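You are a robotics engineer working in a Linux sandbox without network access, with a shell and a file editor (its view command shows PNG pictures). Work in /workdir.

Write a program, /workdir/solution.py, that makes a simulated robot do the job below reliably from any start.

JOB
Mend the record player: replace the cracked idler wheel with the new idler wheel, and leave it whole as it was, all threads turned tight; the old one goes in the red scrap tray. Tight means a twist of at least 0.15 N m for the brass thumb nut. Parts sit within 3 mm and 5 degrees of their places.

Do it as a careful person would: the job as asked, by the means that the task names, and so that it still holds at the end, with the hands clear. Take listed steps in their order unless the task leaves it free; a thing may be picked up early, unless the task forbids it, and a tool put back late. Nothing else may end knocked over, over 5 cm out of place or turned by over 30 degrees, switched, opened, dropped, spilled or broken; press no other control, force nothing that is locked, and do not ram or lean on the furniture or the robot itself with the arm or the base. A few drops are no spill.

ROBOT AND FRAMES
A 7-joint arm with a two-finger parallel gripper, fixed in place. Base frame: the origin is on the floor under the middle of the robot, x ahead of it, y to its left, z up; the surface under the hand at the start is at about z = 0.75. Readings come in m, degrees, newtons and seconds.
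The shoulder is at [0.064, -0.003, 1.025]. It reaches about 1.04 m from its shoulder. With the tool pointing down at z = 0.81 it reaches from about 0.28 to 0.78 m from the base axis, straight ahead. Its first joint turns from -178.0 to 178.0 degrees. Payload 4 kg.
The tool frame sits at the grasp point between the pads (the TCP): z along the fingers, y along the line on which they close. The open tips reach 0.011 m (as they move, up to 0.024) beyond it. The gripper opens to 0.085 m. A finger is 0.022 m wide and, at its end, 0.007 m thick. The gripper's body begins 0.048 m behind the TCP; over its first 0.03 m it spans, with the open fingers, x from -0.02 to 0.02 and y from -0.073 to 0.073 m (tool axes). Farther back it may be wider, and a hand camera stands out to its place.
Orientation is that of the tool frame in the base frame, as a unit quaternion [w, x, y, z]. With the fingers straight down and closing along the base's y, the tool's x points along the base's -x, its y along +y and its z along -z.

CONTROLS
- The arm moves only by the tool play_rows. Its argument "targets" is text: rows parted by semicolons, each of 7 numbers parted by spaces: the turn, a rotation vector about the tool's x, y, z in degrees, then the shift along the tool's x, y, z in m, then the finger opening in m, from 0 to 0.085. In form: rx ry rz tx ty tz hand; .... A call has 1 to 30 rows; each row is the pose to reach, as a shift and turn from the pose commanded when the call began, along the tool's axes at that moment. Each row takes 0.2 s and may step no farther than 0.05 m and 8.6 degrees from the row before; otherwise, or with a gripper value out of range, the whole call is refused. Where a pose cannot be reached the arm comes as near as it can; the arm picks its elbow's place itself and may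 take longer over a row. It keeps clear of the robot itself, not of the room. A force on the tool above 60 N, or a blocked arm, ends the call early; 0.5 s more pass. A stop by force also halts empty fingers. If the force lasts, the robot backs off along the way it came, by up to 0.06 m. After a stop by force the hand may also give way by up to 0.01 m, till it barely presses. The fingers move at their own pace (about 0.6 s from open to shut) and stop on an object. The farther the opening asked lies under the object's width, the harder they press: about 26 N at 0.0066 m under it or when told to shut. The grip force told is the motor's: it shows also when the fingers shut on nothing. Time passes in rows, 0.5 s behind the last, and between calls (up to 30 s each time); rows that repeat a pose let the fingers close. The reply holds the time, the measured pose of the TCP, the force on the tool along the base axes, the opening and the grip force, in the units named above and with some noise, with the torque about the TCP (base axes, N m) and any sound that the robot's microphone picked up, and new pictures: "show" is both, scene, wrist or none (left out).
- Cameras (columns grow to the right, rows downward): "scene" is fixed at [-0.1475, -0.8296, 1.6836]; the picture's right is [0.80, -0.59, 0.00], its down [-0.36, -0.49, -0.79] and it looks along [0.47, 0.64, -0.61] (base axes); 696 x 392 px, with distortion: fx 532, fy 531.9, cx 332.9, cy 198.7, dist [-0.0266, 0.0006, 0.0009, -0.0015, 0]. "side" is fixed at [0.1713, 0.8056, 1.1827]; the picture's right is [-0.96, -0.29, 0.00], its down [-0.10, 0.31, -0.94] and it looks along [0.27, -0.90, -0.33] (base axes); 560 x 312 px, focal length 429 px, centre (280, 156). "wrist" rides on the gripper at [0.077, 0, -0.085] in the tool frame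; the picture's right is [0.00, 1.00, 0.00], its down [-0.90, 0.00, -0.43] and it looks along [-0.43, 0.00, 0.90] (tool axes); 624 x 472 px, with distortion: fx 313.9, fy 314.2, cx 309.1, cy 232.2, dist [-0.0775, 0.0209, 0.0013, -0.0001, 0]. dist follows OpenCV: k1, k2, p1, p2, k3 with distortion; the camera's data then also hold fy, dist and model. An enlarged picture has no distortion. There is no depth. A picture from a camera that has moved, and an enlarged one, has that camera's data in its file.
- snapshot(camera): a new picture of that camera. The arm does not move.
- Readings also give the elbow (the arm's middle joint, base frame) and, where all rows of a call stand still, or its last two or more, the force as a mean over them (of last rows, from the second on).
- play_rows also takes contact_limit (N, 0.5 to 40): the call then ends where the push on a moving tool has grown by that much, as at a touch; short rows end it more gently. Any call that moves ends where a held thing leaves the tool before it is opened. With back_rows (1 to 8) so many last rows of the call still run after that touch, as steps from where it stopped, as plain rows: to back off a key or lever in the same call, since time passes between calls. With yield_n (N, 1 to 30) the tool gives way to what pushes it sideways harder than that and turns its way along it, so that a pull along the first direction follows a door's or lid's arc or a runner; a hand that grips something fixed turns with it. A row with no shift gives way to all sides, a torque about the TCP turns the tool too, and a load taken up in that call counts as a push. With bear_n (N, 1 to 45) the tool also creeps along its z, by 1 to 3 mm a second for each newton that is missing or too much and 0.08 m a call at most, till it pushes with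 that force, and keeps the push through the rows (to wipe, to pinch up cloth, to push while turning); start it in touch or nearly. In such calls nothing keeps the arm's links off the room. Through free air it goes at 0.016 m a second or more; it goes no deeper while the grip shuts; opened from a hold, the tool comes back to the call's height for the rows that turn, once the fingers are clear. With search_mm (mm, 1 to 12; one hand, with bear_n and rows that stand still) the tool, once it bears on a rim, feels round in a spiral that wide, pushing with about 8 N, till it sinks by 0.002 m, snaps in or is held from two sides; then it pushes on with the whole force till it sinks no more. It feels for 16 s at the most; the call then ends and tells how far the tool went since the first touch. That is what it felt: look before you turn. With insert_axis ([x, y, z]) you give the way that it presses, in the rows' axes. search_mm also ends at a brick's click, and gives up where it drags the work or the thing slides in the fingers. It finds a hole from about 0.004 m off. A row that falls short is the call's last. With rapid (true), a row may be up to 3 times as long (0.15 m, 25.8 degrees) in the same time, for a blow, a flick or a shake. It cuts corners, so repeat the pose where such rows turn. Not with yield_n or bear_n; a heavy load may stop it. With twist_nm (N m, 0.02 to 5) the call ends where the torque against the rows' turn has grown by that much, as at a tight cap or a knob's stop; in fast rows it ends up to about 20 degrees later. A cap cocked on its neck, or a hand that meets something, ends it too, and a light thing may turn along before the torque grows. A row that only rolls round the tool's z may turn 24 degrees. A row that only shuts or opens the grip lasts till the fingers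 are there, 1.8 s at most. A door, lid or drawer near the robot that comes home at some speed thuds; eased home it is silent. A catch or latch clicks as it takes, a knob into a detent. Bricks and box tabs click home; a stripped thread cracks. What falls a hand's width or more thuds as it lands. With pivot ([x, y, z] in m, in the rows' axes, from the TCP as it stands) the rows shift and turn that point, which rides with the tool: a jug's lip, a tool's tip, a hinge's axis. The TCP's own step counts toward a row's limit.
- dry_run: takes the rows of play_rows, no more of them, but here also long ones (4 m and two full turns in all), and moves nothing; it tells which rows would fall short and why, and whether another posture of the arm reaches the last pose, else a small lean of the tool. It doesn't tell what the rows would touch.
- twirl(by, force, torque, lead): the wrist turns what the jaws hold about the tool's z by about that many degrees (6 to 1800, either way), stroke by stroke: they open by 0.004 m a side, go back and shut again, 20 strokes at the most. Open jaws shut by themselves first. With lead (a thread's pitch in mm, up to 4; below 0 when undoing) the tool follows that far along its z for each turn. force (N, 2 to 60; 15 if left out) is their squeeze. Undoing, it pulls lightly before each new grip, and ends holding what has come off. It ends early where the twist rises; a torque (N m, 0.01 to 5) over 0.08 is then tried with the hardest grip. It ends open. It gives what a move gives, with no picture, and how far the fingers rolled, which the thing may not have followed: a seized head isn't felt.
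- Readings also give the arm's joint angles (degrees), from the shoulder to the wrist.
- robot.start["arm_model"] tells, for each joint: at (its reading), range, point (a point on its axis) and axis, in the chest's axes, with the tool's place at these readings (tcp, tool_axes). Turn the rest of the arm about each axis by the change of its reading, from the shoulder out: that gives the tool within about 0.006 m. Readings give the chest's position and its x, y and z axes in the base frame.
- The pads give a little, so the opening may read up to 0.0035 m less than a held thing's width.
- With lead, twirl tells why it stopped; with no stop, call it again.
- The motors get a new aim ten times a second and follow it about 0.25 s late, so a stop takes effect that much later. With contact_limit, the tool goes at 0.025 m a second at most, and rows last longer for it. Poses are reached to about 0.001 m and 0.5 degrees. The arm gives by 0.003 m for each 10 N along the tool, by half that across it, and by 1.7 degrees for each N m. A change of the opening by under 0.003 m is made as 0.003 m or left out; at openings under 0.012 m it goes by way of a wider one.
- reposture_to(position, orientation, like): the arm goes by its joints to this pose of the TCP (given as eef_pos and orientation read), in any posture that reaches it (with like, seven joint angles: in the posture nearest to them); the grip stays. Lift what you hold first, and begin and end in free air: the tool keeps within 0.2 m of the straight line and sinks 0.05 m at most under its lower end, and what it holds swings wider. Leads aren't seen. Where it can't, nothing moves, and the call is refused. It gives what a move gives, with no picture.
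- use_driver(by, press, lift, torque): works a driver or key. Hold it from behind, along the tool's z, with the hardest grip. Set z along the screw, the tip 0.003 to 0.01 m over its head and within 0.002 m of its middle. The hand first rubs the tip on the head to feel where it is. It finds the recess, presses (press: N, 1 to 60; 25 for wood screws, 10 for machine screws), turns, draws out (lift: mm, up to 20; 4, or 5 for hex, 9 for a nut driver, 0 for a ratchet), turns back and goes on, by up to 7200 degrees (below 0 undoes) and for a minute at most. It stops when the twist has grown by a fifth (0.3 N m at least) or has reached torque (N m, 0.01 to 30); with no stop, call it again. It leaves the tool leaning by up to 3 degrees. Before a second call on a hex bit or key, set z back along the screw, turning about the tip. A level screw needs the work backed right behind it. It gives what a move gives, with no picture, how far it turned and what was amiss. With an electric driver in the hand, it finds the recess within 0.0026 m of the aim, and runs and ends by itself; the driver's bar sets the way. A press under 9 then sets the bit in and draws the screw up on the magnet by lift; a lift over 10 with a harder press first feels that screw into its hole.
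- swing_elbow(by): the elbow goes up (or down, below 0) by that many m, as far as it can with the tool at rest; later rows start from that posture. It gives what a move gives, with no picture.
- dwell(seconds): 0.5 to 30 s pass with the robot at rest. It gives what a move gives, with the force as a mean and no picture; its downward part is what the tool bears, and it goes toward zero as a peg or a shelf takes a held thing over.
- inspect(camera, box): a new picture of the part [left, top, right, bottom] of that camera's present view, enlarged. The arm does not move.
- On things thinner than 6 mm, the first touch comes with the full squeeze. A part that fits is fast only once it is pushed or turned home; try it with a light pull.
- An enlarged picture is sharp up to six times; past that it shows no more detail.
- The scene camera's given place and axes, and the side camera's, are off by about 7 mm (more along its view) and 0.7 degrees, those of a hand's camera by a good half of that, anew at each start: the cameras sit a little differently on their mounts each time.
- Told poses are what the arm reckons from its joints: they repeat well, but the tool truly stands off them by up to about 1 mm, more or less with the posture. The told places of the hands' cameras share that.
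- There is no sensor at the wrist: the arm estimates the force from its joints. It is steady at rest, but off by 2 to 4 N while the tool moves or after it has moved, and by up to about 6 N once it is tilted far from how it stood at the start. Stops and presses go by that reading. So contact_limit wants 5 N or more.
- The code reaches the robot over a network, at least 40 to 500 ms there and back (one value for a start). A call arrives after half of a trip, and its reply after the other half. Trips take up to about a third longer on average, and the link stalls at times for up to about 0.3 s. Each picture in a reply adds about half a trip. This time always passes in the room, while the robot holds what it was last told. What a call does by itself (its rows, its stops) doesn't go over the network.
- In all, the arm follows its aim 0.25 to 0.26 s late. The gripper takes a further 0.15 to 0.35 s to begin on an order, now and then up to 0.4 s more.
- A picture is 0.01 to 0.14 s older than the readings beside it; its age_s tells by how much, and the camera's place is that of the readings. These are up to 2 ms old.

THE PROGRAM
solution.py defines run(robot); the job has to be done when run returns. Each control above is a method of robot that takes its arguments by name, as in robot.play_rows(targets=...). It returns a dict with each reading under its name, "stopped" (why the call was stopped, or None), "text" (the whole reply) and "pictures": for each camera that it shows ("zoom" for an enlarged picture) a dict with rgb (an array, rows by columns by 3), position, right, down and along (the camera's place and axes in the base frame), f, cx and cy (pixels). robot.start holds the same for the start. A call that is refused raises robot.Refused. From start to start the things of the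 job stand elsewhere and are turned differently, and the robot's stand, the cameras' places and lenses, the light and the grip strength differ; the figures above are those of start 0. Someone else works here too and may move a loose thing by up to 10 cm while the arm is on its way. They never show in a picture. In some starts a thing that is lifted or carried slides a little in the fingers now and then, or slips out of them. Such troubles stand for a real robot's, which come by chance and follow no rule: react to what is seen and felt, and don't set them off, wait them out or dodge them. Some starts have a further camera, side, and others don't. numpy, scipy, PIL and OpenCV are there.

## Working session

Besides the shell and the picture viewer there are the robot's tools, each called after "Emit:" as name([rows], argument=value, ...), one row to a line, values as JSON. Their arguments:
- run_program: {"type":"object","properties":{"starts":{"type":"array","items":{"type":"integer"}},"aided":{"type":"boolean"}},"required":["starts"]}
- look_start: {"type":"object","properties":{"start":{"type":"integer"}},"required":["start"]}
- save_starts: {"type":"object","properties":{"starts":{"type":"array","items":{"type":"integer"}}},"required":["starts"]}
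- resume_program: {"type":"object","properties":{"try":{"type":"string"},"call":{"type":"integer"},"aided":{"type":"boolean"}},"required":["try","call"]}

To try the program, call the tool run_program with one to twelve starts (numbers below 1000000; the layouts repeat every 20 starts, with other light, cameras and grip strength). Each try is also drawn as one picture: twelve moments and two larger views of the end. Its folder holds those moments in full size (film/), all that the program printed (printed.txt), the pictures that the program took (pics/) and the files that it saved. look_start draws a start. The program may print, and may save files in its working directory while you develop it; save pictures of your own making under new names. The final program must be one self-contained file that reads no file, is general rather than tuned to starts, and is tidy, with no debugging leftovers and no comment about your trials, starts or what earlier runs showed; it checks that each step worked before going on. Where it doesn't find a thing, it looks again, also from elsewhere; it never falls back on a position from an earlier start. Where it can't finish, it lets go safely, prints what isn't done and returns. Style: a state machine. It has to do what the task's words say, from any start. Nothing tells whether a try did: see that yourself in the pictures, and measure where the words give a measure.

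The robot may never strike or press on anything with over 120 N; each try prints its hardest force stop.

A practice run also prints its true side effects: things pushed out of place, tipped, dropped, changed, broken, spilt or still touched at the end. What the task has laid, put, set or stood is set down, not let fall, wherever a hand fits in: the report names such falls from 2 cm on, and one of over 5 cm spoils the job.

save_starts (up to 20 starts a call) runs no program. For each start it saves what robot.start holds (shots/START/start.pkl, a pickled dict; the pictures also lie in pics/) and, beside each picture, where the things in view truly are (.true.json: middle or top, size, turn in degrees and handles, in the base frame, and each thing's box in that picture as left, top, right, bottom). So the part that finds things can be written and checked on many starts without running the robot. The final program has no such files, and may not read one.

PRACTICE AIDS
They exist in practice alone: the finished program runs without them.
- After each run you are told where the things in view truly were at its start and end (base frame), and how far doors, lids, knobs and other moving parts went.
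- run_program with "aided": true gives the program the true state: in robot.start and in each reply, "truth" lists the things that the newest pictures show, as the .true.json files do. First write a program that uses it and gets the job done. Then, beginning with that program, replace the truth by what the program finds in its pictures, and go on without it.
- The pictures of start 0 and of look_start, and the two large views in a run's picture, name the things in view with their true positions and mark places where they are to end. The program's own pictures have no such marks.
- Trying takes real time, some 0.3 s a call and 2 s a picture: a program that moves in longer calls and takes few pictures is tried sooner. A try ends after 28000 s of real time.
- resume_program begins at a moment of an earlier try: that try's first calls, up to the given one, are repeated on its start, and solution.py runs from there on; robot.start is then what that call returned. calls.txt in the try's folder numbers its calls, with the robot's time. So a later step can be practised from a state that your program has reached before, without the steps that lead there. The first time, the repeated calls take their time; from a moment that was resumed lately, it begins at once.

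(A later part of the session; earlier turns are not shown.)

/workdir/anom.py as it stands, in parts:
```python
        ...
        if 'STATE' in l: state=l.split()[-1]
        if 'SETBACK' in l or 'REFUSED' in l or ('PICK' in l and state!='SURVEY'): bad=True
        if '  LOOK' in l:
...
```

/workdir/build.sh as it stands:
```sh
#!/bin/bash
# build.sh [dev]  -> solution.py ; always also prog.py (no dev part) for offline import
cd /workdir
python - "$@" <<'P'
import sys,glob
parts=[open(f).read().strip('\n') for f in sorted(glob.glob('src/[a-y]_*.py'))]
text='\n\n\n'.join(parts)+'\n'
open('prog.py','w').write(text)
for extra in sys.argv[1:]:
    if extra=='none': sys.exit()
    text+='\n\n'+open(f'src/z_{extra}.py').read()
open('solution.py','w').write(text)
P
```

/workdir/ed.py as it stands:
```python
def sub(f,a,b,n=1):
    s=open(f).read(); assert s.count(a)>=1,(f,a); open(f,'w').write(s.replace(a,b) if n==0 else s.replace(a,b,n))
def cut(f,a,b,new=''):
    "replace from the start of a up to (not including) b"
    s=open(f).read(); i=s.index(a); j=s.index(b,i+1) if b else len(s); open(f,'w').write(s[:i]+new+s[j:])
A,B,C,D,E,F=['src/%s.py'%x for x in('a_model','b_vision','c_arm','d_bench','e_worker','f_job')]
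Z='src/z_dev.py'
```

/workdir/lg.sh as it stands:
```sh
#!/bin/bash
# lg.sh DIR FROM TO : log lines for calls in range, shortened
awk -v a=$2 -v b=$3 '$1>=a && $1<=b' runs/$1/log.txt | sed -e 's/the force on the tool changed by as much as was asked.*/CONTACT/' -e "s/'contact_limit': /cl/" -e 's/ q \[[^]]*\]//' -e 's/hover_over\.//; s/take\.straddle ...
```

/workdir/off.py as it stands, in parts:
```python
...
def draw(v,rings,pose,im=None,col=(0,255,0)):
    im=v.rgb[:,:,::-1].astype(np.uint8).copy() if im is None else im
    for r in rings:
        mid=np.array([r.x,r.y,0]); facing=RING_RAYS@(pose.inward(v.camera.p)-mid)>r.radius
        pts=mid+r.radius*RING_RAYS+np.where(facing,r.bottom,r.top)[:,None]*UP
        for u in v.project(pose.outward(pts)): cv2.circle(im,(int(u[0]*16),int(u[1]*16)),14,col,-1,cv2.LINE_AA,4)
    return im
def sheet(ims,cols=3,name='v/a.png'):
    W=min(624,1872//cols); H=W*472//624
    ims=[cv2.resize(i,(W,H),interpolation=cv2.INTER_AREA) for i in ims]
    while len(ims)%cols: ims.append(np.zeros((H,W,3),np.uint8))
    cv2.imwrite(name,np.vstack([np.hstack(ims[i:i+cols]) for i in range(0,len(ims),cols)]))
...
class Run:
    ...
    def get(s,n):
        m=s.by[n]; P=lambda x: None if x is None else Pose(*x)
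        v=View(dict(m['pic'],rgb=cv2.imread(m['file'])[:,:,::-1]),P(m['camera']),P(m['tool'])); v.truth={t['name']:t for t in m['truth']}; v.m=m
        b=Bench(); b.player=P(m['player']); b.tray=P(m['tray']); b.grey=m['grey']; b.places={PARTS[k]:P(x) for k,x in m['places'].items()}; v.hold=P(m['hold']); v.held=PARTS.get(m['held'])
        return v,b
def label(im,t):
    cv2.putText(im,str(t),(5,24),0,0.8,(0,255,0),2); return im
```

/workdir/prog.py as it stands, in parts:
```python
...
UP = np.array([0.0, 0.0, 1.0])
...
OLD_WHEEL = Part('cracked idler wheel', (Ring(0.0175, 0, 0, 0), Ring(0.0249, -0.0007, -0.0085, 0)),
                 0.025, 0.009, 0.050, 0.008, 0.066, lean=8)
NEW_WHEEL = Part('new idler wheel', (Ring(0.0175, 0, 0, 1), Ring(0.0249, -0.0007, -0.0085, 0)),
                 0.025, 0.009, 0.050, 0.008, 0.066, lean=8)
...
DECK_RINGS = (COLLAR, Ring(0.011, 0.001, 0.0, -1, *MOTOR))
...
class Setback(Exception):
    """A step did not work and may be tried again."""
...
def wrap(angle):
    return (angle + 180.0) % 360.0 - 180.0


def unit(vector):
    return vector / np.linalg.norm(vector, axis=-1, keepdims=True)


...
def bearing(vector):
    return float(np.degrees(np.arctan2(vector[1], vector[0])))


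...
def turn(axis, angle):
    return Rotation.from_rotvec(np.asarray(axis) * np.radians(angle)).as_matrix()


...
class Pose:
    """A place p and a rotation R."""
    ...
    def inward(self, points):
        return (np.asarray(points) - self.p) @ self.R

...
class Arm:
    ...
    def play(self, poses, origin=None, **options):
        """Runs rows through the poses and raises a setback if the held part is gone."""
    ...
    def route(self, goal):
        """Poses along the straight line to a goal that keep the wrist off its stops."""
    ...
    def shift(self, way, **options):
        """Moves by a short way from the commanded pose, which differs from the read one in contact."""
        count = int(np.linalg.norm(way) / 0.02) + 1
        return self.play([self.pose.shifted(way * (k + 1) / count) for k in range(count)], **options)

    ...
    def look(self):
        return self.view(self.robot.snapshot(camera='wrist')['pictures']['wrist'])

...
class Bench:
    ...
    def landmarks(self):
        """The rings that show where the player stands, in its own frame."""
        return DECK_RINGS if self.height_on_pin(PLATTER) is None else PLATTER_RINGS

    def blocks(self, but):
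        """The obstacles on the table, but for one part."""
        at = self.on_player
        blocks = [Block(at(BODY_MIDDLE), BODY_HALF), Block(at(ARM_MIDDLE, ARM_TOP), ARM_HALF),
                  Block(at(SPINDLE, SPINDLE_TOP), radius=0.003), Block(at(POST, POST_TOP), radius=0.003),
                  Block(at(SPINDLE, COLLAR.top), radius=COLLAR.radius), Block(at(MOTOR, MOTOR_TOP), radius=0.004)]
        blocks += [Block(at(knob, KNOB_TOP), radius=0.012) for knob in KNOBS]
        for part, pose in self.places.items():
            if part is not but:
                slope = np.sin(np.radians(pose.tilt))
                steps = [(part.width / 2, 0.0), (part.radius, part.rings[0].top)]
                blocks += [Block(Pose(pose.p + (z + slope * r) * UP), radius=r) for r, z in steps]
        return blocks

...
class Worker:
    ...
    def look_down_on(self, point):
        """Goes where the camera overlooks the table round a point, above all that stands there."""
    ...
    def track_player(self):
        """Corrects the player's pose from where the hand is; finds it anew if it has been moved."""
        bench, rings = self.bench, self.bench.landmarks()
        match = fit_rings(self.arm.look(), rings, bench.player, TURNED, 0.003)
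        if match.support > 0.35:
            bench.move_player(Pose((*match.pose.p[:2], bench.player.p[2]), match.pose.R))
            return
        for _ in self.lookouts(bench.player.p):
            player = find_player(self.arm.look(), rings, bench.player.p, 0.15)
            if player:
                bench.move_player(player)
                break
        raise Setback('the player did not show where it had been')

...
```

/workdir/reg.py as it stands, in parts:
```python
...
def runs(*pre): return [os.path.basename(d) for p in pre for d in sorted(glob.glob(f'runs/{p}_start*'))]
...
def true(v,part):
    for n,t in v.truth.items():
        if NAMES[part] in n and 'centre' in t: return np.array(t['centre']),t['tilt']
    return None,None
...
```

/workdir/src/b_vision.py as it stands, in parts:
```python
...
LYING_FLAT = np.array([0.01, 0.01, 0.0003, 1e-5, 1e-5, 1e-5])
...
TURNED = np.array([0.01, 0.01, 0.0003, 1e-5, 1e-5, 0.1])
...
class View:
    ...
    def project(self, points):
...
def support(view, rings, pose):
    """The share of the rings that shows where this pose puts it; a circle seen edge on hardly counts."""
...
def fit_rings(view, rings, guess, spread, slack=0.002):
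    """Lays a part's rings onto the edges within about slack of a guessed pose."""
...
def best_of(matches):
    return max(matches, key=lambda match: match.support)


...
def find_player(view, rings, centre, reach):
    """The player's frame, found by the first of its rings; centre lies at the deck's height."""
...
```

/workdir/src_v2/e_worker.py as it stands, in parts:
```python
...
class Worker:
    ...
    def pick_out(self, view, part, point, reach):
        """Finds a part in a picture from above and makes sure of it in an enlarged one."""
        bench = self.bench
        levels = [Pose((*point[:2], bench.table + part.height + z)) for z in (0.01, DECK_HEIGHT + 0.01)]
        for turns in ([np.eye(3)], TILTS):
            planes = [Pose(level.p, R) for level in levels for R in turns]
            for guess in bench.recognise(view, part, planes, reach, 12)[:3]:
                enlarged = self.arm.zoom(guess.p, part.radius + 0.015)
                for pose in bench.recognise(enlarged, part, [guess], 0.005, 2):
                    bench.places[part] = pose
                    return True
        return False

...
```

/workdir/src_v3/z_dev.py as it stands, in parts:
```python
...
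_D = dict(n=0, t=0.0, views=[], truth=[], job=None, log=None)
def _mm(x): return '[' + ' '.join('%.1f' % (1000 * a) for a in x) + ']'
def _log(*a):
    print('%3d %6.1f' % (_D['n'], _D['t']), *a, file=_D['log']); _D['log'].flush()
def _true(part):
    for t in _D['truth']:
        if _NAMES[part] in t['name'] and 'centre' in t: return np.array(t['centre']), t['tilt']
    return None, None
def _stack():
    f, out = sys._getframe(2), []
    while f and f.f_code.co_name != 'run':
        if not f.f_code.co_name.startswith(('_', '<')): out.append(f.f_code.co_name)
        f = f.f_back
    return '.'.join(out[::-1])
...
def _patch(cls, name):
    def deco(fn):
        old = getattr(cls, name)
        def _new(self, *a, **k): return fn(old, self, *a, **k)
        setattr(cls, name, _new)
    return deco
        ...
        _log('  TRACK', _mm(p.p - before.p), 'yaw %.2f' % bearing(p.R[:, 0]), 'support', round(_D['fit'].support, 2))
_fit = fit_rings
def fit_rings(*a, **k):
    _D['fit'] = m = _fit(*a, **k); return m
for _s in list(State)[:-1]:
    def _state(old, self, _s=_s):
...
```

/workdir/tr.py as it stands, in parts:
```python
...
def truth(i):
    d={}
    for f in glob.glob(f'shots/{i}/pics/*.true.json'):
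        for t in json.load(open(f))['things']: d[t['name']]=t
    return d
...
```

View /workdir/v/a.png

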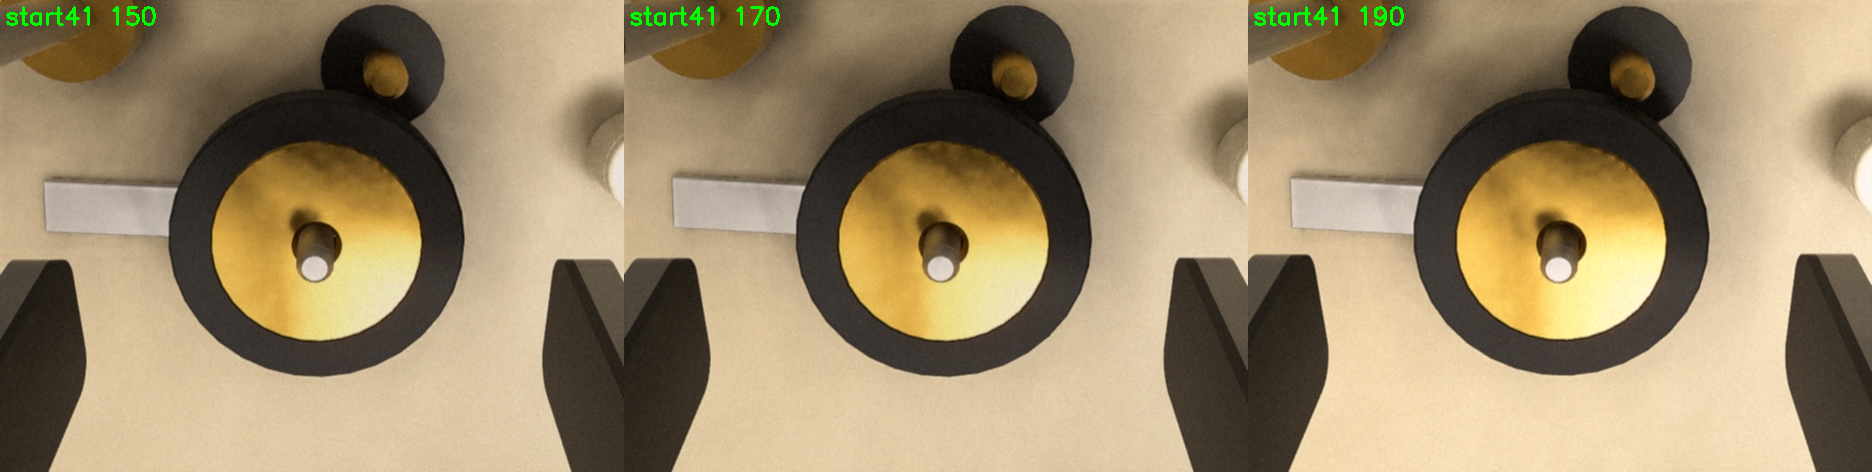

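```bash
cd /workdir; grep -h TRACK runs/019_start41/log.txt | head -16; echo; grep -h TRACK runs/019_start63/log.txt;  ./lg.sh 019_start63 128 138 160; cat > u4.py <<'E'
from reg import *
r=Run('019_start41'); ims=[]
for m in r.meta:
    if 'track_player' in m['tag'] and 80<m['n']<142:
        v,b=r.get(m['n']); rings=b.landmarks(); mt=fit_rings(v,rings,b.player,TURNED,0.003)
        im=draw(v,rings,b.player,col=(0,0,255)); ims.append(label(draw(v,rings,mt.pose,im),m['n']))
sheet(ims,3)
E
python u4.py
```

```text
 30   55.5   TRACK [-0.1 -0.1 0.0] yaw -97.09 support 0.8
 40  135.3   TRACK [-0.1 0.2 0.0] yaw -98.85 support 0.8
 50  214.2   TRACK [-0.2 0.2 0.0] yaw -100.54 support 0.77
 68  288.5   TRACK [-0.1 -0.3 0.0] yaw -102.12 support 0.85
 86  319.8   TRACK [-0.2 -0.2 0.0] yaw -103.85 support 0.6
105  344.4   TRACK [0.0 0.1 0.0] yaw -101.98 support 0.53
140  404.1   TRACK [-0.0 -0.2 0.0] yaw -102.52 support 0.56
160  434.3   TRACK [-0.0 -0.0 0.0] yaw -102.27 support 0.55
180  465.6   TRACK [0.1 0.2 0.0] yaw -102.79 support 0.52
200  497.8   TRACK [0.2 -0.4 0.0] yaw -102.60 support 0.55
220  529.0   TRACK [-0.4 0.2 0.0] yaw -101.06 support 0.51
240  558.5   TRACK [0.2 -0.2 0.0] yaw -98.26 support 0.53

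 30   48.0   TRACK [-0.2 0.1 0.0] yaw -39.84 support 0.82
 40  140.0   TRACK [0.0 -0.1 0.0] yaw -41.23 support 0.8
 50  232.5   TRACK [0.0 -0.0 0.0] yaw -40.31 support 0.81
 68  286.0   TRACK [-0.1 0.1 0.0] yaw -40.48 support 0.92
 85  314.1   TRACK [0.1 0.2 0.0] yaw -40.85 support 0.84
101  332.4   TRACK [0.2 -0.2 0.0] yaw -41.02 support 0.82
130  382.6   TRACK [-0.0 0.0 0.0] yaw -40.85 support 0.9
150  406.7   TRACK [-0.1 -0.1 0.0] yaw -40.83 support 0.81
184  458.9   TRACK [0.1 0.1 0.0] yaw -40.56 support 0.79
191  466.2   TRACK [0.3 -0.1 0.0] yaw -38.62 support 0.78
201  543.9   TRACK [-0.2 0.2 0.0] yaw -38.60 support 0.78
211  621.7   TRACK [0.3 -0.3 0.0] yaw -37.65 support 0.8
220  663.9   TRACK [-0.2 -0.1 0.0] yaw -37.82 support 0.8
128  381.5 slide_on.bring_over.travel 7  [345.2 418.0 878.5] F [0.3, -1.0, 0.6] g 0.05 33.6  
129  382.6 slide_on.bring_over.travel.move 2  [343.9 417.1 879.4] F [0.9, -1.0, 0.4] g 0.05 33.4  
130  382.6   TRACK [-0.0 0.0 0.0] yaw -40.85 support 0.9
131  382.6   HOLD new idler wheel slid(tool) [-0.5 0.2 0.2] tilt 0.5 | err(tool) [-0.9 0.1 1.7] tilt 1
132  384.4 slide_on.bring_over.move 2  [343.7 418.1 879.3] F [0.9, -1.5, -0.3] g 0.05 33.9  
133  386.0 slide_on.feel 2 {cl6.0} [343.9 418.3 864.3] F [-1.5, -1.8, 0.2] g 0.05 33.2 stopped in row 2: CONTACT
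134  386.9 slide_on.feel 1  [344.0 418.2 863.8] F [-1.1, -1.5, 0.7] g 0.05 33.2  
135  387.8 slide_on.feel 1  [343.9 418.2 864.5] F [-1.4, -1.0, 0.0] g 0.05 33.2  
136  390.7 slide_on.press.play 6 {'bear_n': 9, 'search_mm': 4} [343.4 418.1 847.9] F [0.0, -0.4, 0.9] g 0.05 33.8 stopped in row 6: it sank and bears again, or 
137  391.9 slide_on.feel 1 {cl6.0} [343.5 418.0 847.9] F [0.2, -0.6, 0.9] g 0.05 33.3 stopped in row 1: CONTACT
138  393.4 leave_seated.let_go.set_opening.play 1  [343.5 417.9 847.9] F [-0.1, -0.4, 0.4] g 0.0655 0.0  
```

View /workdir/v/a.png

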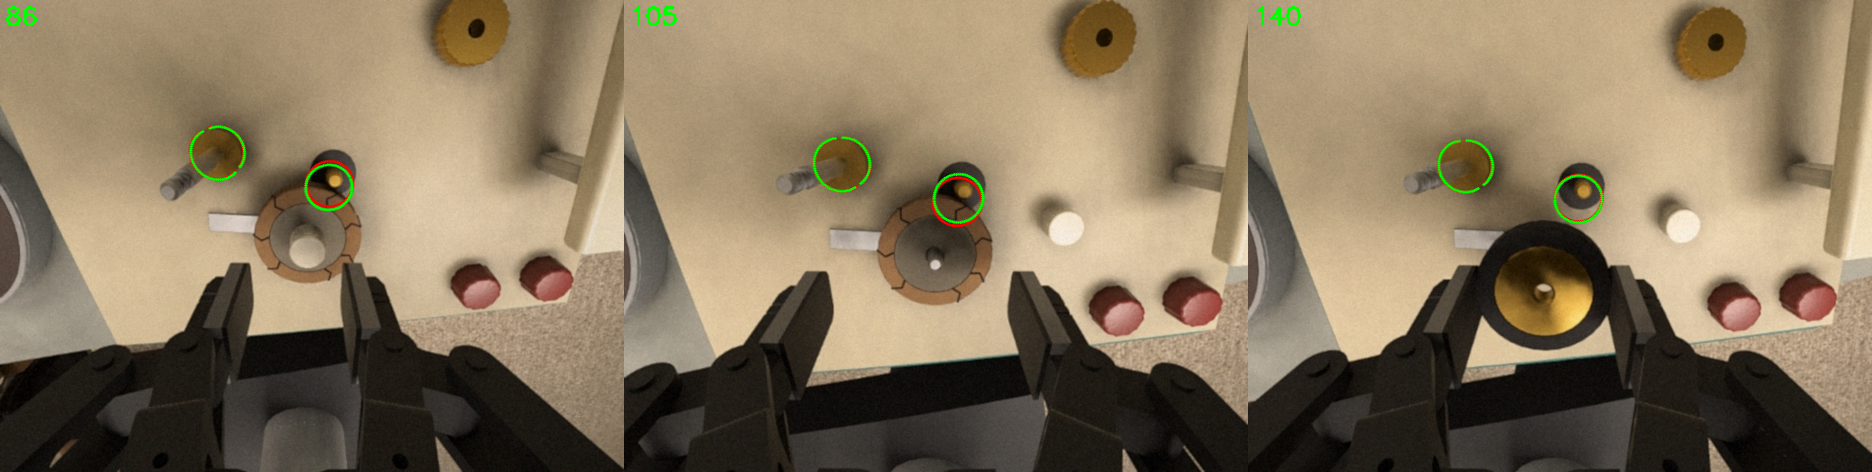

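```bash
cd /workdir; python - <<'E'
from ed import *
sub(D,'''    def blocks(self, but):''','''    def fit_player(self, view):
        """The player's pose near the last known one. The platter alone does not tell its turn."""
        rings = self.landmarks()
        spread, angles = (TURNED, (0, -4, 4, -8, 8)) if rings is DECK_RINGS else (LYING_FLAT, (0,))
        guesses = [Pose(self.player.p, turn(UP, angle) @ self.player.R) for angle in angles]
        return best_of(fit_rings(view, rings, guess, spread, 0.003) for guess in guesses)

    def blocks(self, but):''')
sub(E,'''        bench, rings = self.bench, self.bench.landmarks()
        match = fit_rings(self.arm.look(), rings, bench.player, TURNED, 0.003)
''','''        bench = self.bench
        match = bench.fit_player(self.arm.look())
''')
sub(E,"find_player(self.arm.look(), rings, bench.player.p, 0.15)","find_player(self.arm.look(), bench.landmarks(), bench.player.p, 0.15)")
cut(Z,'_fit = fit_rings','for _s in list',"""@_patch(Bench, 'fit_player')
def _fitp(old, self, view):
    _D['fit'] = m = old(self, view); return m
""")
E
./build.sh dev; cat > u5.py <<'E'
from reg import *
import time
rows=[]
for d in runs('019','014'):
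    r=Run(d); out=[]
    for m in r.meta:
        if m['tag'].endswith('track_player.look'):
            v,b=r.get(m['n'])
            if b.landmarks() is not DECK_RINGS: continue
            t=[t for n,t in v.truth.items() if 'portable' in n]
            mt=b.fit_player(v); 
            out.append('%.1f(%.2f,%.2f)'%(wrap(bearing(mt.pose.R[:,0])-t[0]['turn']) if t and 'turn' in t[0] else bearing(mt.pose.R[:,0]),support(v,DECK_RINGS[:1],mt.pose),support(v,DECK_RINGS[1:],mt.pose)))
    print(d,' '.join(out[:6]))
E
python u5.py; ./lg.sh 019_start15 169 178 170
```

```text
019_start12 -85.9(0.88,0.74) -86.0(0.89,0.65) -85.7(0.86,0.88) -85.8(0.88,0.78)
019_start13 -87.7(0.88,0.79) -87.9(0.88,0.76) -87.6(0.81,1.00) -87.7(0.86,0.81)
019_start14 -84.2(0.90,0.82) -84.2(0.89,0.76) -84.0(0.86,0.85) -84.2(0.92,0.83)
019_start15 -37.7(0.93,0.76) -38.0(0.90,0.75) -37.8(0.85,1.00) -37.9(0.89,0.76)
019_start16 -46.4(0.89,0.78) -46.5(0.92,0.81) -46.3(0.81,1.00) -46.4(0.88,0.78)
019_start17 -85.9(0.85,0.78) -85.9(0.92,0.62) -85.7(0.85,0.94) -85.8(0.88,0.76)
019_start18 -47.2(0.89,0.76) -47.3(0.88,0.79) -47.1(0.86,1.00) -47.2(0.81,0.79)
019_start19 -34.8(0.72,0.75) -34.9(0.93,0.76) -34.6(0.78,0.97) -34.7(0.69,0.81)
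019_start27 -38.5(0.90,0.78) -38.8(0.89,0.81) -38.6(0.83,0.99) -38.7(0.82,0.81)
019_start41 -96.0(0.86,0.79) -96.0(0.89,0.81) -95.7(0.86,0.97) -95.7(0.90,1.00) -95.7(0.81,1.00) -95.7(0.89,1.00)
019_start63 -40.9(0.90,0.78) -41.0(0.90,0.74) -40.9(0.79,1.00) -40.8(0.81,0.81)
019_start86 -44.7(0.90,0.75) -44.9(0.92,0.81) -44.6(0.82,1.00) -44.7(0.89,0.81)
014_start0 -96.8(0.93,0.74) -96.9(0.93,0.72) -96.8(0.74,1.00) -96.8(0.81,0.78) -96.8(0.82,0.79) -96.8(0.86,0.79)
014_start1 -96.0(0.89,0.78) -96.0(0.90,0.74) -95.8(0.90,1.00) -95.9(0.86,0.83)
014_start10 -87.5(0.90,0.75) -87.5(0.88,0.65) -87.2(0.74,0.79) -87.3(0.90,0.79)
014_start11 -81.1(0.81,0.79) -81.2(0.89,0.62) -80.9(0.85,0.69) -81.1(0.78,0.75)
014_start2 -38.5(0.88,0.75) -38.5(0.89,0.79) -38.4(0.76,1.00) -38.5(0.92,0.76)
014_start3 -39.3(0.89,0.75) -39.6(0.93,0.72) -39.2(0.86,1.00) -39.4(0.83,0.79)
014_start4 -37.0(0.89,0.79) -37.2(0.89,0.67) -36.9(0.86,0.97) -37.1(0.90,0.81)
014_start5 -84.3(0.89,0.81) -84.3(0.89,0.82) -84.1(0.78,1.00) -84.3(0.90,0.88)
014_start6 -44.9(0.93,0.78) -45.0(0.88,0.76) -44.7(0.79,1.00) -44.8(0.89,0.76)
014_start7 -38.0(0.85,0.82) -38.3(0.88,0.76) -38.0(0.82,1.00) -38.1(0.76,0.86)
014_start8 -98.3(0.90,0.79) -98.4(0.88,0.76) -98.1(0.79,0.99) -98.3(0.83,0.76)
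014_start9 -83.8(0.89,0.89) -83.9(0.89,0.81) -83.7(0.78,0.97) -83.9(0.83,0.86)
169  446.7 slide_on.str.travel 14  [161.9 618.8 885.4] F [-1.3, -0.8, 0.2] g 0.0585 0.1  
170  448.0 slide_on.str.travel.move 3  [163.8 618.8 829.1] F [-1.7, -1.2, 0.1] g 0.0585 0.0  
171  448.0   LOOK platter False [(0.6, 0)] | err [-13.5 -77.3 -0.2] tilt 0
172  450.5 slide_on.str.travel 5  [176.8 695.5 829.3] F [-1.0, 2.2, 1.1] g 0.0585 0.1  
173  451.6 slide_on.str.travel.move 2  [176.9 695.3 828.5] F [-1.2, 1.9, 1.7] g 0.0585 0.1  
174  451.6   LOOK platter True [(0.9, 0)] moved [0.1 0.3 -0.1] tilt 0.1 pin None | err [-0.3 -0.1 -0.5] tilt 0
175  453.4 slide_on.str.move 2  [176.7 696.6 828.5] F [-1.0, 2.5, 2.3] g 0.0585 0.2  
176  455.1 slide_on.str.feel 2 {cl6.0} [176.3 696.0 802.1] F [-0.9, -0.3, 0.4] g 0.0585 0.1  
177  456.9 slide_on.take.close_on.set_opening.play 1  [176.5 696.1 802.6] F [-0.4, -0.9, 0.4] g 0.0376 45.0  
178  458.1 slide_on.take.lift 1 {cl30} [176.2 695.8 814.5] F [-3.3, -0.3, -1.4] g 0.0376 44.9  
```

```bash
cd /workdir; cat > src/z_slip.py <<'E'
# ---- slip test (development only): lets parts go in mid carry to exercise the recovery ----
import random
_DROP = dict(left=None, rng=None)
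_DROPS = {'REMOVE_NUT': 1, 'REMOVE_PLATTER': 1, 'REMOVE_CAP': 1, 'SCRAP_OLD_WHEEL': 1, 'FIT_NEW_WHEEL': 1, 'FIT_CAP': 1, 'FIT_PLATTER': 1, 'FIT_NUT': 1}
@_patch(Arm, 'follow')
def _follow(old, self, route):
    st = _stack(); state = st.split('.')[0].upper(); part = self.held
    if _DROP['rng'] is None: _DROP['rng'] = random.Random(int(1e4 * abs(self.pose.p).sum()) + int(self.lens.focal[0] * 100)); _DROP['left'] = dict(_DROPS)
    rng = _DROP['rng']
    if not (part and st.endswith('bring_over.travel') and _DROP['left'].get(state) and len(route) > 3): return old(self, route)
    _DROP['left'][state] -= 1
    j = _D['job']; b = j.bench; w = j.worker
    i = rng.randrange(0, len(route) - 1); s = rng.random()
    at = Pose(route[i].p + s * (route[i + 1].p - route[i].p), route[i].R); way = unit((route[i + 1].p - route[i].p) * (1, 1, 0) + 1e-6)
    old(self, route[:i + 1] + [at]); start = self.pose.p
    self.held = None; self.opening = part.width + 0.006
    self.play([Pose(start + s * way, self.pose.R) for s in (0.0005, 0.001, 0.002, 0.004)])
    self.shift(0.05 * UP); w.look_down_on(start); self.look(); t, tilt = _true(part)
    rel = lambda p: None if p is None else _mm(b.player.inward(p))
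    _log('  DROP', part.name, 'at', rel(start), '->', rel(t), 'tilt', tilt)
    raise Setback('T%s' % tilt)
_print = print
def print(*a, **k):
    if a and isinstance(a[0], str) and ': T' in a[0]: _print(a[0].split(': ')[-1], end=' ')
    else: _print(*a, **k)
E
sed -i "s/if 'SETBACK' in l or/if ('SETBACK' in l and 'SETBACK T' not in l) or ('DROP' in l and not l.endswith(' 0')) or/" anom.py; ./build.sh dev slip
```

```text
(no output)
```

Emit:
run_program(starts=[41,100,102,103,104,105,106,107,108,109,110,111], aided=true)

```text
start 41: the program ran to its end; ended at 1056 s after 426 calls; force stops 0; side effects: none; picture: runs/020_start41/film.png
truly, at the start (base frame, m): portable record player middle [0.388, -0.086, 0.815], turned -96.0 degrees; new idler wheel middle [0.583, 0.24, 0.771], turned 173.0 degrees; record platter middle [0.398, -0.042, 0.846], turned -96.0 degrees; brass thumb nut middle [0.398, -0.042, 0.873], turned -96.0 degrees; red scrap tray top [0.59, -0.27, 0.754], turned -90.0 degrees; record player leaflet middle [0.76, -0.01, 0.883], turned -90.0 degrees; red scrap tray middle [0.59, -0.27, 0.764], turned -90.0 degrees
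truly, at the end (base frame, m): portable record player middle [0.388, -0.086, 0.815], turned -96.0 degrees; new idler wheel middle [0.352, -0.072, 0.83], turned 130.0 degrees; record platter middle [0.397, -0.041, 0.846], turned -113.0 degrees; brass thumb nut middle [0.397, -0.042, 0.873], turned -35.0 degrees; cracked idler wheel middle [0.591, -0.271, 0.758], turned -55.0 degrees; red scrap tray top [0.59, -0.27, 0.754], turned -90.0 degrees; record player leaflet middle [0.76, -0.01, 0.883], turned -90.0 degrees; red scrap tray middle [0.59, -0.27, 0.764], turned -90.0 degrees
[62] T0 [95] T37 [110] Could not take off the platter: the platter left the fingers
[145] T90 [182] Could not take off the keeper cap: the keeper cap left the fingers
[216] T0 [254] T0 [288] T87 [341] T0 [374] T0 The record player is mended.
calls 426 sim 1056 real 1513

start 100: the program ran to its end; ended at 788 s after 378 calls; force stops 0; side effects: none; picture: runs/020_start100/film.png
truly, at the start (base frame, m): portable record player middle [0.388, -0.012, 0.815], turned -97.0 degrees; new idler wheel middle [0.59, 0.29, 0.771], turned 180.0 degrees; record platter middle [0.399, 0.032, 0.846], turned -97.0 degrees; brass thumb nut middle [0.399, 0.032, 0.873], turned -97.0 degrees; red scrap tray top [0.582, -0.27, 0.754], turned -109.0 degrees; spares board middle [0.59, 0.29, 0.762], turned -90.0 degrees
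truly, at the end (base frame, m): portable record player middle [0.388, -0.012, 0.815], turned -97.0 degrees; new idler wheel middle [0.59, 0.29, 0.771], turned 180.0 degrees; record platter middle [0.383, 0.287, 0.771], turned -71.0 degrees; white keeper cap middle [0.362, -0.062, 0.826], turned -116.0 degrees; brass thumb nut middle [0.429, -0.079, 0.826], turned -66.0 degrees; cracked idler wheel middle [0.537, -0.21, 0.774], turned -114.0 degrees; red scrap tray top [0.582, -0.27, 0.754], turned -109.0 degrees
[62] T0 [95] T0 [134] T0 [168] T63 [210] Could not put the cracked wheel in the scrap tray: the cracked idler wheel is nowhere to be seen
[252] Could not put the cracked wheel in the scrap tray: the cracked idler wheel is nowhere to be seen
[293] Could not put the cracked wheel in the scrap tray: the cracked idler wheel is nowhere to be seen
[338] Could not put the cracked wheel in the scrap tray: the cracked idler wheel is nowhere to be seen
[377] Could not put the cracked wheel in the scrap tray: the cracked idler wheel is nowhere to be seen
Not done: put the cracked wheel in the scrap tray; fit the new wheel; press the keeper cap on; put the platter back; put the thumb nut on the spindle; turn the thumb nut tight
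calls 378 sim 788 real 1253

start 102: the program ran to its end; ended at 587 s after 262 calls; force stops 0; side effects: none; picture: runs/020_start102/film.png
truly, at the start (base frame, m): portable record player middle [0.272, 0.348, 0.815], turned -39.0 degrees; new idler wheel middle [0.237, 0.661, 0.771], turned -135.0 degrees; record platter middle [0.24, 0.381, 0.846], turned -39.0 degrees; brass thumb nut middle [0.24, 0.381, 0.873], turned -39.0 degrees; red scrap tray top [0.617, 0.258, 0.754], turned -47.0 degrees; red scrap tray middle [0.617, 0.258, 0.764], turned -47.0 degrees
truly, at the end (base frame, m): portable record player middle [0.272, 0.348, 0.815], turned -39.0 degrees; new idler wheel middle [0.237, 0.661, 0.771], turned -135.0 degrees; record platter middle [0.068, 0.542, 0.771], turned -17.0 degrees; white keeper cap middle [0.3, 0.301, 0.826], turned 26.0 degrees; brass thumb nut middle [0.35, 0.348, 0.826], turned -35.0 degrees; cracked idler wheel middle [0.335, 0.309, 0.824], turned -50.0 degrees; red scrap tray top [0.617, 0.258, 0.754], turned -47.0 degrees; red scrap tray middle [0.617, 0.258, 0.764], turned -47.0 degrees; record player leaflet middle [0.554, 0.603, 0.883], turned -47.0 degrees
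[62] T180 [149] T0 [182] T0 [215] T0 [226] Could not put the cracked wheel in the scrap tray: the fingers met something beside the cracked idler wheel
[233] Could not put the cracked wheel in the scrap tray: the fingers met something beside the cracked idler wheel
[242] Could not put the cracked wheel in the scrap tray: the fingers met something beside the cracked idler wheel
[251] Could not put the cracked wheel in the scrap tray: the fingers met something beside the cracked idler wheel
[260] Could not put the cracked wheel in the scrap tray: the fingers met something beside the cracked idler wheel
Not done: put the cracked wheel in the scrap tray; fit the new wheel; press the keeper cap on; put the platter back; put the thumb nut on the spindle; turn the thumb nut tight
calls 262 sim 586 real 890

start 103: the program ran to its end; ended at 993 s after 463 calls; force stops 0; side effects: none; picture: runs/020_start103/film.png
truly, at the start (base frame, m): portable record player middle [0.377, 0.442, 0.815], turned -41.0 degrees; new idler wheel middle [0.286, 0.717, 0.771], turned -134.0 degrees; record platter middle [0.347, 0.476, 0.846], turned -41.0 degrees; brass thumb nut middle [0.347, 0.476, 0.873], turned -41.0 degrees; red scrap tray top [0.618, 0.296, 0.754], turned -52.0 degrees
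truly, at the end (base frame, m): portable record player middle [0.377, 0.442, 0.815], turned -41.0 degrees; new idler wheel middle [0.345, 0.421, 0.83], turned 35.0 degrees; record platter middle [0.347, 0.476, 0.846], turned -49.0 degrees; brass thumb nut middle [0.346, 0.476, 0.873], turned 38.0 degrees; cracked idler wheel middle [0.619, 0.296, 0.758], turned -68.0 degrees; red scrap tray top [0.619, 0.296, 0.754], turned -52.0 degrees; record player leaflet middle [0.597, 0.625, 0.883], turned -47.0 degrees; spares board middle [0.286, 0.717, 0.762], turned -44.0 degrees
[66] T0 [99] T37 [132] T0 [165] T0 [201] T36 [212] Could not fit the new wheel: the fingers met something beside the new idler wheel
[220] Could not fit the new wheel: the fingers met something beside the new idler wheel
[252] Could not fit the new wheel: the fingers met something beside the new idler wheel
[260] Could not fit the new wheel: the fingers met something beside the new idler wheel
[292] T87 [346] T40 [378] T180 The record player is mended.
calls 463 sim 993 real 1433

start 104: the program ran to its end; ended at 942 s after 408 calls; force stops 0; side effects: none; picture: runs/020_start104/film.png
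truly, at the start (base frame, m): portable record player middle [0.472, 0.327, 0.815], turned -37.0 degrees; new idler wheel middle [0.349, 0.543, 0.771], turned -132.0 degrees; record platter middle [0.439, 0.359, 0.846], turned -37.0 degrees; brass thumb nut middle [0.439, 0.359, 0.873], turned -37.0 degrees; red scrap tray top [0.714, 0.134, 0.754], turned -45.0 degrees; record player leaflet middle [0.65, 0.495, 0.883], turned -45.0 degrees; spares board middle [0.349, 0.543, 0.762], turned -42.0 degrees
truly, at the end (base frame, m): portable record player middle [0.472, 0.327, 0.815], turned -37.0 degrees; new idler wheel middle [0.442, 0.304, 0.83], turned 93.0 degrees; record platter middle [0.439, 0.359, 0.846], turned -39.0 degrees; brass thumb nut middle [0.439, 0.358, 0.873], turned 113.0 degrees; cracked idler wheel middle [0.715, 0.134, 0.758], turned 27.0 degrees; red scrap tray top [0.714, 0.134, 0.754], turned -45.0 degrees; record player leaflet middle [0.65, 0.495, 0.883], turned -45.0 degrees; spares board middle [0.35, 0.544, 0.762], turned -42.0 degrees
[63] T180 [130] T7 [163] T0 [196] T23 [241] Could not fit the new wheel: the fingers met something beside the new idler wheel
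[255] T180 [288] T0 [323] T0 [356] T0 The record player is mended.
calls 408 sim 942 real 1417

start 105: the program ran to its end; ended at 873 s after 374 calls; force stops 0; side effects: none; picture: runs/020_start105/film.png
truly, at the start (base frame, m): portable record player middle [0.485, -0.067, 0.815], turned -85.0 degrees; new idler wheel middle [0.589, 0.2, 0.771], turned 175.0 degrees; record platter middle [0.486, -0.022, 0.846], turned -85.0 degrees; brass thumb nut middle [0.486, -0.022, 0.873], turned -85.0 degrees; red scrap tray top [0.591, -0.364, 0.754], turned -95.0 degrees; record player leaflet middle [0.76, -0.06, 0.883], turned -90.0 degrees; red scrap tray middle [0.591, -0.364, 0.764], turned -95.0 degrees; spares board middle [0.589, 0.2, 0.762], turned -95.0 degrees
truly, at the end (base frame, m): portable record player middle [0.485, -0.068, 0.815], turned -84.0 degrees; new idler wheel middle [0.447, -0.062, 0.83], turned 135.0 degrees; record platter middle [0.485, -0.023, 0.846], turned -82.0 degrees; brass thumb nut middle [0.485, -0.023, 0.873], turned -174.0 degrees; cracked idler wheel middle [0.591, -0.364, 0.758], turned -111.0 degrees; red scrap tray top [0.59, -0.357, 0.754], turned -96.0 degrees; record player leaflet middle [0.76, -0.06, 0.883], turned -90.0 degrees; spares board middle [0.588, 0.199, 0.762], turned -95.0 degrees
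[63] T0 [96] T0 [129] T0 [165] T35 [204] T0 [239] T0 [274] T0 [307] T90 [320] Could not put the thumb nut on the spindle: the thumb nut left the fingers
The record player is mended.
calls 374 sim 873 real 1403

start 106: the program ran to its end; ended at 1050 s after 474 calls; force stops 0; side effects: none; picture: runs/020_start106/film.png
truly, at the start (base frame, m): portable record player middle [0.368, 0.339, 0.815], turned -45.0 degrees; new idler wheel middle [0.302, 0.674, 0.771], turned -130.0 degrees; record platter middle [0.34, 0.374, 0.846], turned -45.0 degrees; brass thumb nut middle [0.34, 0.374, 0.873], turned -45.0 degrees; red scrap tray top [0.682, 0.254, 0.754], turned -34.0 degrees
truly, at the end (base frame, m): portable record player middle [0.368, 0.339, 0.815], turned -45.0 degrees; new idler wheel middle [0.335, 0.32, 0.83], turned 11.0 degrees; record platter middle [0.34, 0.375, 0.846], turned -52.0 degrees; brass thumb nut middle [0.34, 0.374, 0.873], turned 68.0 degrees; cracked idler wheel middle [0.682, 0.256, 0.758], turned -70.0 degrees; red scrap tray top [0.682, 0.254, 0.754], turned -34.0 degrees; record player leaflet middle [0.599, 0.62, 0.883], turned -45.0 degrees; spares board middle [0.302, 0.674, 0.762], turned -40.0 degrees
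[63] T180 [131] T34 [164] T0 [197] T0 [235] T180 [268] T0 [299] Could not press the keeper cap on: it has not snapped home
[387] Could not put the platter back: the platter left the fingers
[422] T0 The record player is mended.
calls 474 sim 1050 real 1550

start 107: the program ran to its end; ended at 1330 s after 560 calls; force stops 0; side effects: none; picture: runs/020_start107/film.png
truly, at the start (base frame, m): portable record player middle [0.328, 0.304, 0.815], turned -39.0 degrees; new idler wheel middle [0.283, 0.622, 0.771], turned -135.0 degrees; record platter middle [0.296, 0.336, 0.846], turned -39.0 degrees; brass thumb nut middle [0.296, 0.336, 0.873], turned -39.0 degrees; red scrap tray top [0.641, 0.197, 0.754], turned -41.0 degrees; red scrap tray middle [0.641, 0.197, 0.764], turned -41.0 degrees; record player leaflet middle [0.56, 0.598, 0.883], turned -48.0 degrees
truly, at the end (base frame, m): portable record player middle [0.328, 0.304, 0.815], turned -39.0 degrees; new idler wheel middle [0.294, 0.301, 0.845], turned -177.0 degrees; record platter middle [0.122, 0.509, 0.771], turned -16.0 degrees; white keeper cap middle [0.357, 0.255, 0.826], turned 25.0 degrees; brass thumb nut middle [0.407, 0.305, 0.826], turned -64.0 degrees; cracked idler wheel middle [0.642, 0.196, 0.758], turned -170.0 degrees; red scrap tray top [0.641, 0.197, 0.754], turned -41.0 degrees; spares board middle [0.283, 0.622, 0.762], turned -45.0 degrees
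[66] T180 [134] T19 [167] T0 [200] T180 [241] T90 [306] Could not fit the new wheel: the new idler wheel is nowhere to be seen
[387] Could not fit the new wheel: the new idler wheel is nowhere to be seen
[471] Could not fit the new wheel: the new idler wheel does not show from close by
[516] Could not fit the new wheel: the new idler wheel is nowhere to be seen
[559] Could not fit the new wheel: the new idler wheel is nowhere to be seen
Not done: fit the new wheel; press the keeper cap on; put the platter back; put the thumb nut on the spindle; turn the thumb nut tight
calls 560 sim 1330 real 1801

start 108: the program ran to its end; ended at 1002 s after 420 calls; force stops 0; side effects: none; picture: runs/020_start108/film.png
truly, at the start (base frame, m): portable record player middle [0.437, -0.058, 0.815], turned -99.0 degrees; new idler wheel middle [0.588, 0.204, 0.771], turned -177.0 degrees; record platter middle [0.449, -0.014, 0.846], turned -99.0 degrees; brass thumb nut middle [0.449, -0.014, 0.873], turned -99.0 degrees; red scrap tray top [0.547, -0.338, 0.754], turned -96.0 degrees; red scrap tray middle [0.547, -0.338, 0.764], turned -96.0 degrees; record player leaflet middle [0.76, -0.06, 0.883], turned -90.0 degrees
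truly, at the end (base frame, m): portable record player middle [0.437, -0.058, 0.815], turned -99.0 degrees; new idler wheel middle [0.402, -0.043, 0.83], turned 115.0 degrees; record platter middle [0.449, -0.014, 0.846], turned -109.0 degrees; brass thumb nut middle [0.449, -0.014, 0.873], turned -155.0 degrees; cracked idler wheel middle [0.548, -0.337, 0.758], turned -168.0 degrees; red scrap tray top [0.548, -0.338, 0.754], turned -96.0 degrees; record player leaflet middle [0.76, -0.06, 0.883], turned -90.0 degrees; spares board middle [0.588, 0.203, 0.762], turned -87.0 degrees
[71] T180 [139] T19 [172] T87 [223] T0 [260] T10 [293] T0 [328] T0 [368] T0 The record player is mended.
calls 420 sim 1002 real 1424

start 109: the program ran to its end; ended at 981 s after 428 calls; force stops 0; side effects: ph worn was dropped, not set down; picture: runs/020_start109/film.png
truly, at the start (base frame, m): portable record player middle [0.474, -0.078, 0.815], turned -84.0 degrees; new idler wheel middle [0.59, 0.19, 0.771], turned 180.0 degrees; record platter middle [0.475, -0.033, 0.846], turned -84.0 degrees; brass thumb nut middle [0.475, -0.033, 0.873], turned -84.0 degrees; red scrap tray top [0.576, -0.328, 0.754], turned -94.0 degrees; record player leaflet middle [0.769, -0.085, 0.883], turned -89.0 degrees; red scrap tray middle [0.576, -0.328, 0.764], turned -94.0 degrees
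truly, at the end (base frame, m): portable record player middle [0.474, -0.078, 0.815], turned -84.0 degrees; new idler wheel middle [0.59, 0.19, 0.771], turned 180.0 degrees; record platter middle [0.415, 0.232, 0.771], turned -48.0 degrees; white keeper cap middle [0.46, -0.133, 0.826], turned -128.0 degrees; brass thumb nut middle [0.53, -0.133, 0.826], turned -87.0 degrees; cracked idler wheel middle [0.522, -0.253, 0.774], turned 139.0 degrees; red scrap tray top [0.576, -0.328, 0.754], turned -94.0 degrees; spares board middle [0.59, 0.19, 0.762], turned -90.0 degrees
[65] T180 [129] T25 [162] T87 [218] T119 [259] Could not put the cracked wheel in the scrap tray: the cracked idler wheel is nowhere to be seen
[303] Could not put the cracked wheel in the scrap tray: the cracked idler wheel is nowhere to be seen
[343] Could not put the cracked wheel in the scrap tray: the cracked idler wheel is nowhere to be seen
[387] Could not put the cracked wheel in the scrap tray: the cracked idler wheel is nowhere to be seen
[427] Could not put the cracked wheel in the scrap tray: the cracked idler wheel is nowhere to be seen
Not done: put the cracked wheel in the scrap tray; fit the new wheel; press the keeper cap on; put the platter back; put the thumb nut on the spindle; turn the thumb nut tight
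calls 428 sim 981 real 1463

start 110: the program ran to its end; ended at 873 s after 359 calls; force stops 0; side effects: none; picture: runs/020_start110/film.png
truly, at the start (base frame, m): portable record player middle [0.527, -0.086, 0.815], turned -87.0 degrees; new idler wheel middle [0.596, 0.154, 0.771], turned 175.0 degrees; record platter middle [0.53, -0.041, 0.846], turned -87.0 degrees; brass thumb nut middle [0.53, -0.041, 0.873], turned -87.0 degrees; red scrap tray top [0.578, -0.398, 0.754], turned -91.0 degrees
truly, at the end (base frame, m): portable record player middle [0.527, -0.086, 0.815], turned -87.0 degrees; new idler wheel middle [0.49, -0.078, 0.83], turned -112.0 degrees; record platter middle [0.53, -0.041, 0.846], turned -99.0 degrees; brass thumb nut middle [0.53, -0.041, 0.873], turned -136.0 degrees; cracked idler wheel middle [0.578, -0.399, 0.758], turned 130.0 degrees; red scrap tray top [0.578, -0.399, 0.754], turned -91.0 degrees; record player leaflet middle [0.767, -0.159, 0.883], turned -90.0 degrees; spares board middle [0.596, 0.153, 0.762], turned -95.0 degrees
[56] Could not take off the thumb nut: the thumb nut left the fingers
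[92] T0 [131] T0 [164] T180 [206] T0 [239] T0 [269] Could not put the platter back: the platter left the fingers
[307] T1 The record player is mended.
calls 359 sim 873 real 1379

start 111: the program ran to its end; ended at 814 s after 360 calls; force stops 0; side effects: none; picture: runs/020_start111/film.png
truly, at the start (base frame, m): portable record player middle [0.47, -0.02, 0.815], turned -81.0 degrees; new idler wheel middle [0.607, 0.261, 0.771], turned 179.0 degrees; record platter middle [0.468, 0.026, 0.846], turned -81.0 degrees; brass thumb nut middle [0.468, 0.026, 0.873], turned -81.0 degrees; red scrap tray top [0.59, -0.27, 0.754], turned -90.0 degrees; spares board middle [0.607, 0.261, 0.762], turned -91.0 degrees
truly, at the end (base frame, m): portable record player middle [0.47, -0.019, 0.815], turned -81.0 degrees; new idler wheel middle [0.432, -0.015, 0.83], turned 44.0 degrees; record platter middle [0.468, 0.026, 0.846], turned -81.0 degrees; brass thumb nut middle [0.468, 0.026, 0.873], turned -175.0 degrees; cracked idler wheel middle [0.591, -0.27, 0.758], turned -35.0 degrees; red scrap tray top [0.59, -0.27, 0.754], turned -90.0 degrees; record player leaflet middle [0.757, -0.021, 0.883], turned -90.0 degrees; spares board middle [0.607, 0.26, 0.762], turned -91.0 degrees; red scrap tray middle [0.59, -0.27, 0.764], turned -90.0 degrees
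[63] T0 [96] T0 [129] T0 [162] T53 [206] T180 [241] T0 [276] T25 [308] T0 The record player is mended.
calls 360 sim 814 real 1343
```

```bash
cd /workdir; grep -H DROP runs/020*/log.txt | grep wheel | sed 's/runs.020_//; s/.log.txt:/ /' | awk '{$3="";$4="";print}' ; cat > u6.py <<'E'
from reg import *
ims=[]
for d,name in (('100','cracked'),('109','cracked'),('102','cracked'),('107','new'),('103','new'),('104','new'),('111','cracked'),('105','cracked'),('108','new')):
    d='020_start'+d; r=Run(d)
    n=[int(l.split()[0]) for l in open(f'runs/{d}/log.txt') if 'DROP '+name in l][0]
    v,b=r.get(n); c,t=true(v,OLD_WHEEL if name=='cracked' else NEW_WHEEL); u=v.project(c).astype(int)
    im=cv2.copyMakeBorder(v.rgb[:,:,::-1].astype(np.uint8),200,200,200,200,0)[u[1]+200-83:u[1]+200+83,u[0]+200-110:u[0]+200+110]
    ims.append(label(cv2.resize(im,(624,472),interpolation=cv2.INTER_CUBIC),f'{d[9:]} {n} tilt {t}'))
sheet(ims,3)
E
python u6.py
```

```text
start100 168   cracked idler wheel at [220.5 154.9 12.7] -> [223.1 167.8 -45.5] tilt 63
start102 215   cracked idler wheel at [119.4 -0.2 81.2] -> [119.3 3.1 4.5] tilt 0
start103 165   cracked idler wheel at [157.7 -9.5 81.1] -> [158.1 -6.2 46.6] tilt 0
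start103 201   new idler wheel at [-102.9 61.1 35.3] -> [-195.8 11.5 -51.4] tilt 36
start104 196   cracked idler wheel at [107.3 -38.6 81.1] -> [111.0 -34.4 14.5] tilt 23
start104 255   new idler wheel at [-7.0 -21.5 99.2] -> [-12.3 -58.9 4.5] tilt 180
start105 165   cracked idler wheel at [301.9 53.2 11.5] -> [300.9 56.7 -48.2] tilt 35
start105 204   new idler wheel at [-82.7 33.3 40.0] -> [-81.9 36.0 3.8] tilt 0
start106 197   cracked idler wheel at [157.3 40.2 82.4] -> [158.3 41.9 46.3] tilt 0
start106 235   new idler wheel at [-13.4 -6.9 96.5] -> [-46.4 -18.7 4.3] tilt 180
start107 200   cracked idler wheel at [199.2 32.2 80.9] -> [258.7 34.6 -65.7] tilt 180
start107 241   new idler wheel at [13.3 -21.4 94.3] -> [20.0 -29.4 25.3] tilt 90
start108 223   cracked idler wheel at [191.2 64.7 82.8] -> [269.6 38.2 -65.7] tilt 0
start108 260   new idler wheel at [-33.4 -8.0 96.1] -> [-34.0 -7.5 9.3] tilt 10
start109 218   cracked idler wheel at [185.7 19.8 81.3] -> [223.5 24.2 -45.6] tilt 119
start110 164   cracked idler wheel at [209.2 -6.5 80.5] -> [261.1 -3.0 -65.4] tilt 180
start110 206   new idler wheel at [-46.8 -2.2 94.0] -> [-48.2 0.1 4.6] tilt 0
start111 162   cracked idler wheel at [41.1 -42.6 59.2] -> [43.8 -46.4 23.5] tilt 53
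start111 206   new idler wheel at [-1.7 -13.7 95.1] -> [-7.8 -46.4 4.5] tilt 180
start41 216   cracked idler wheel at [116.1 76.5 81.9] -> [118.4 79.2 4.2] tilt 0
start41 254   new idler wheel at [-255.5 128.4 9.3] -> [-256.8 129.8 -56.8] tilt 0
```

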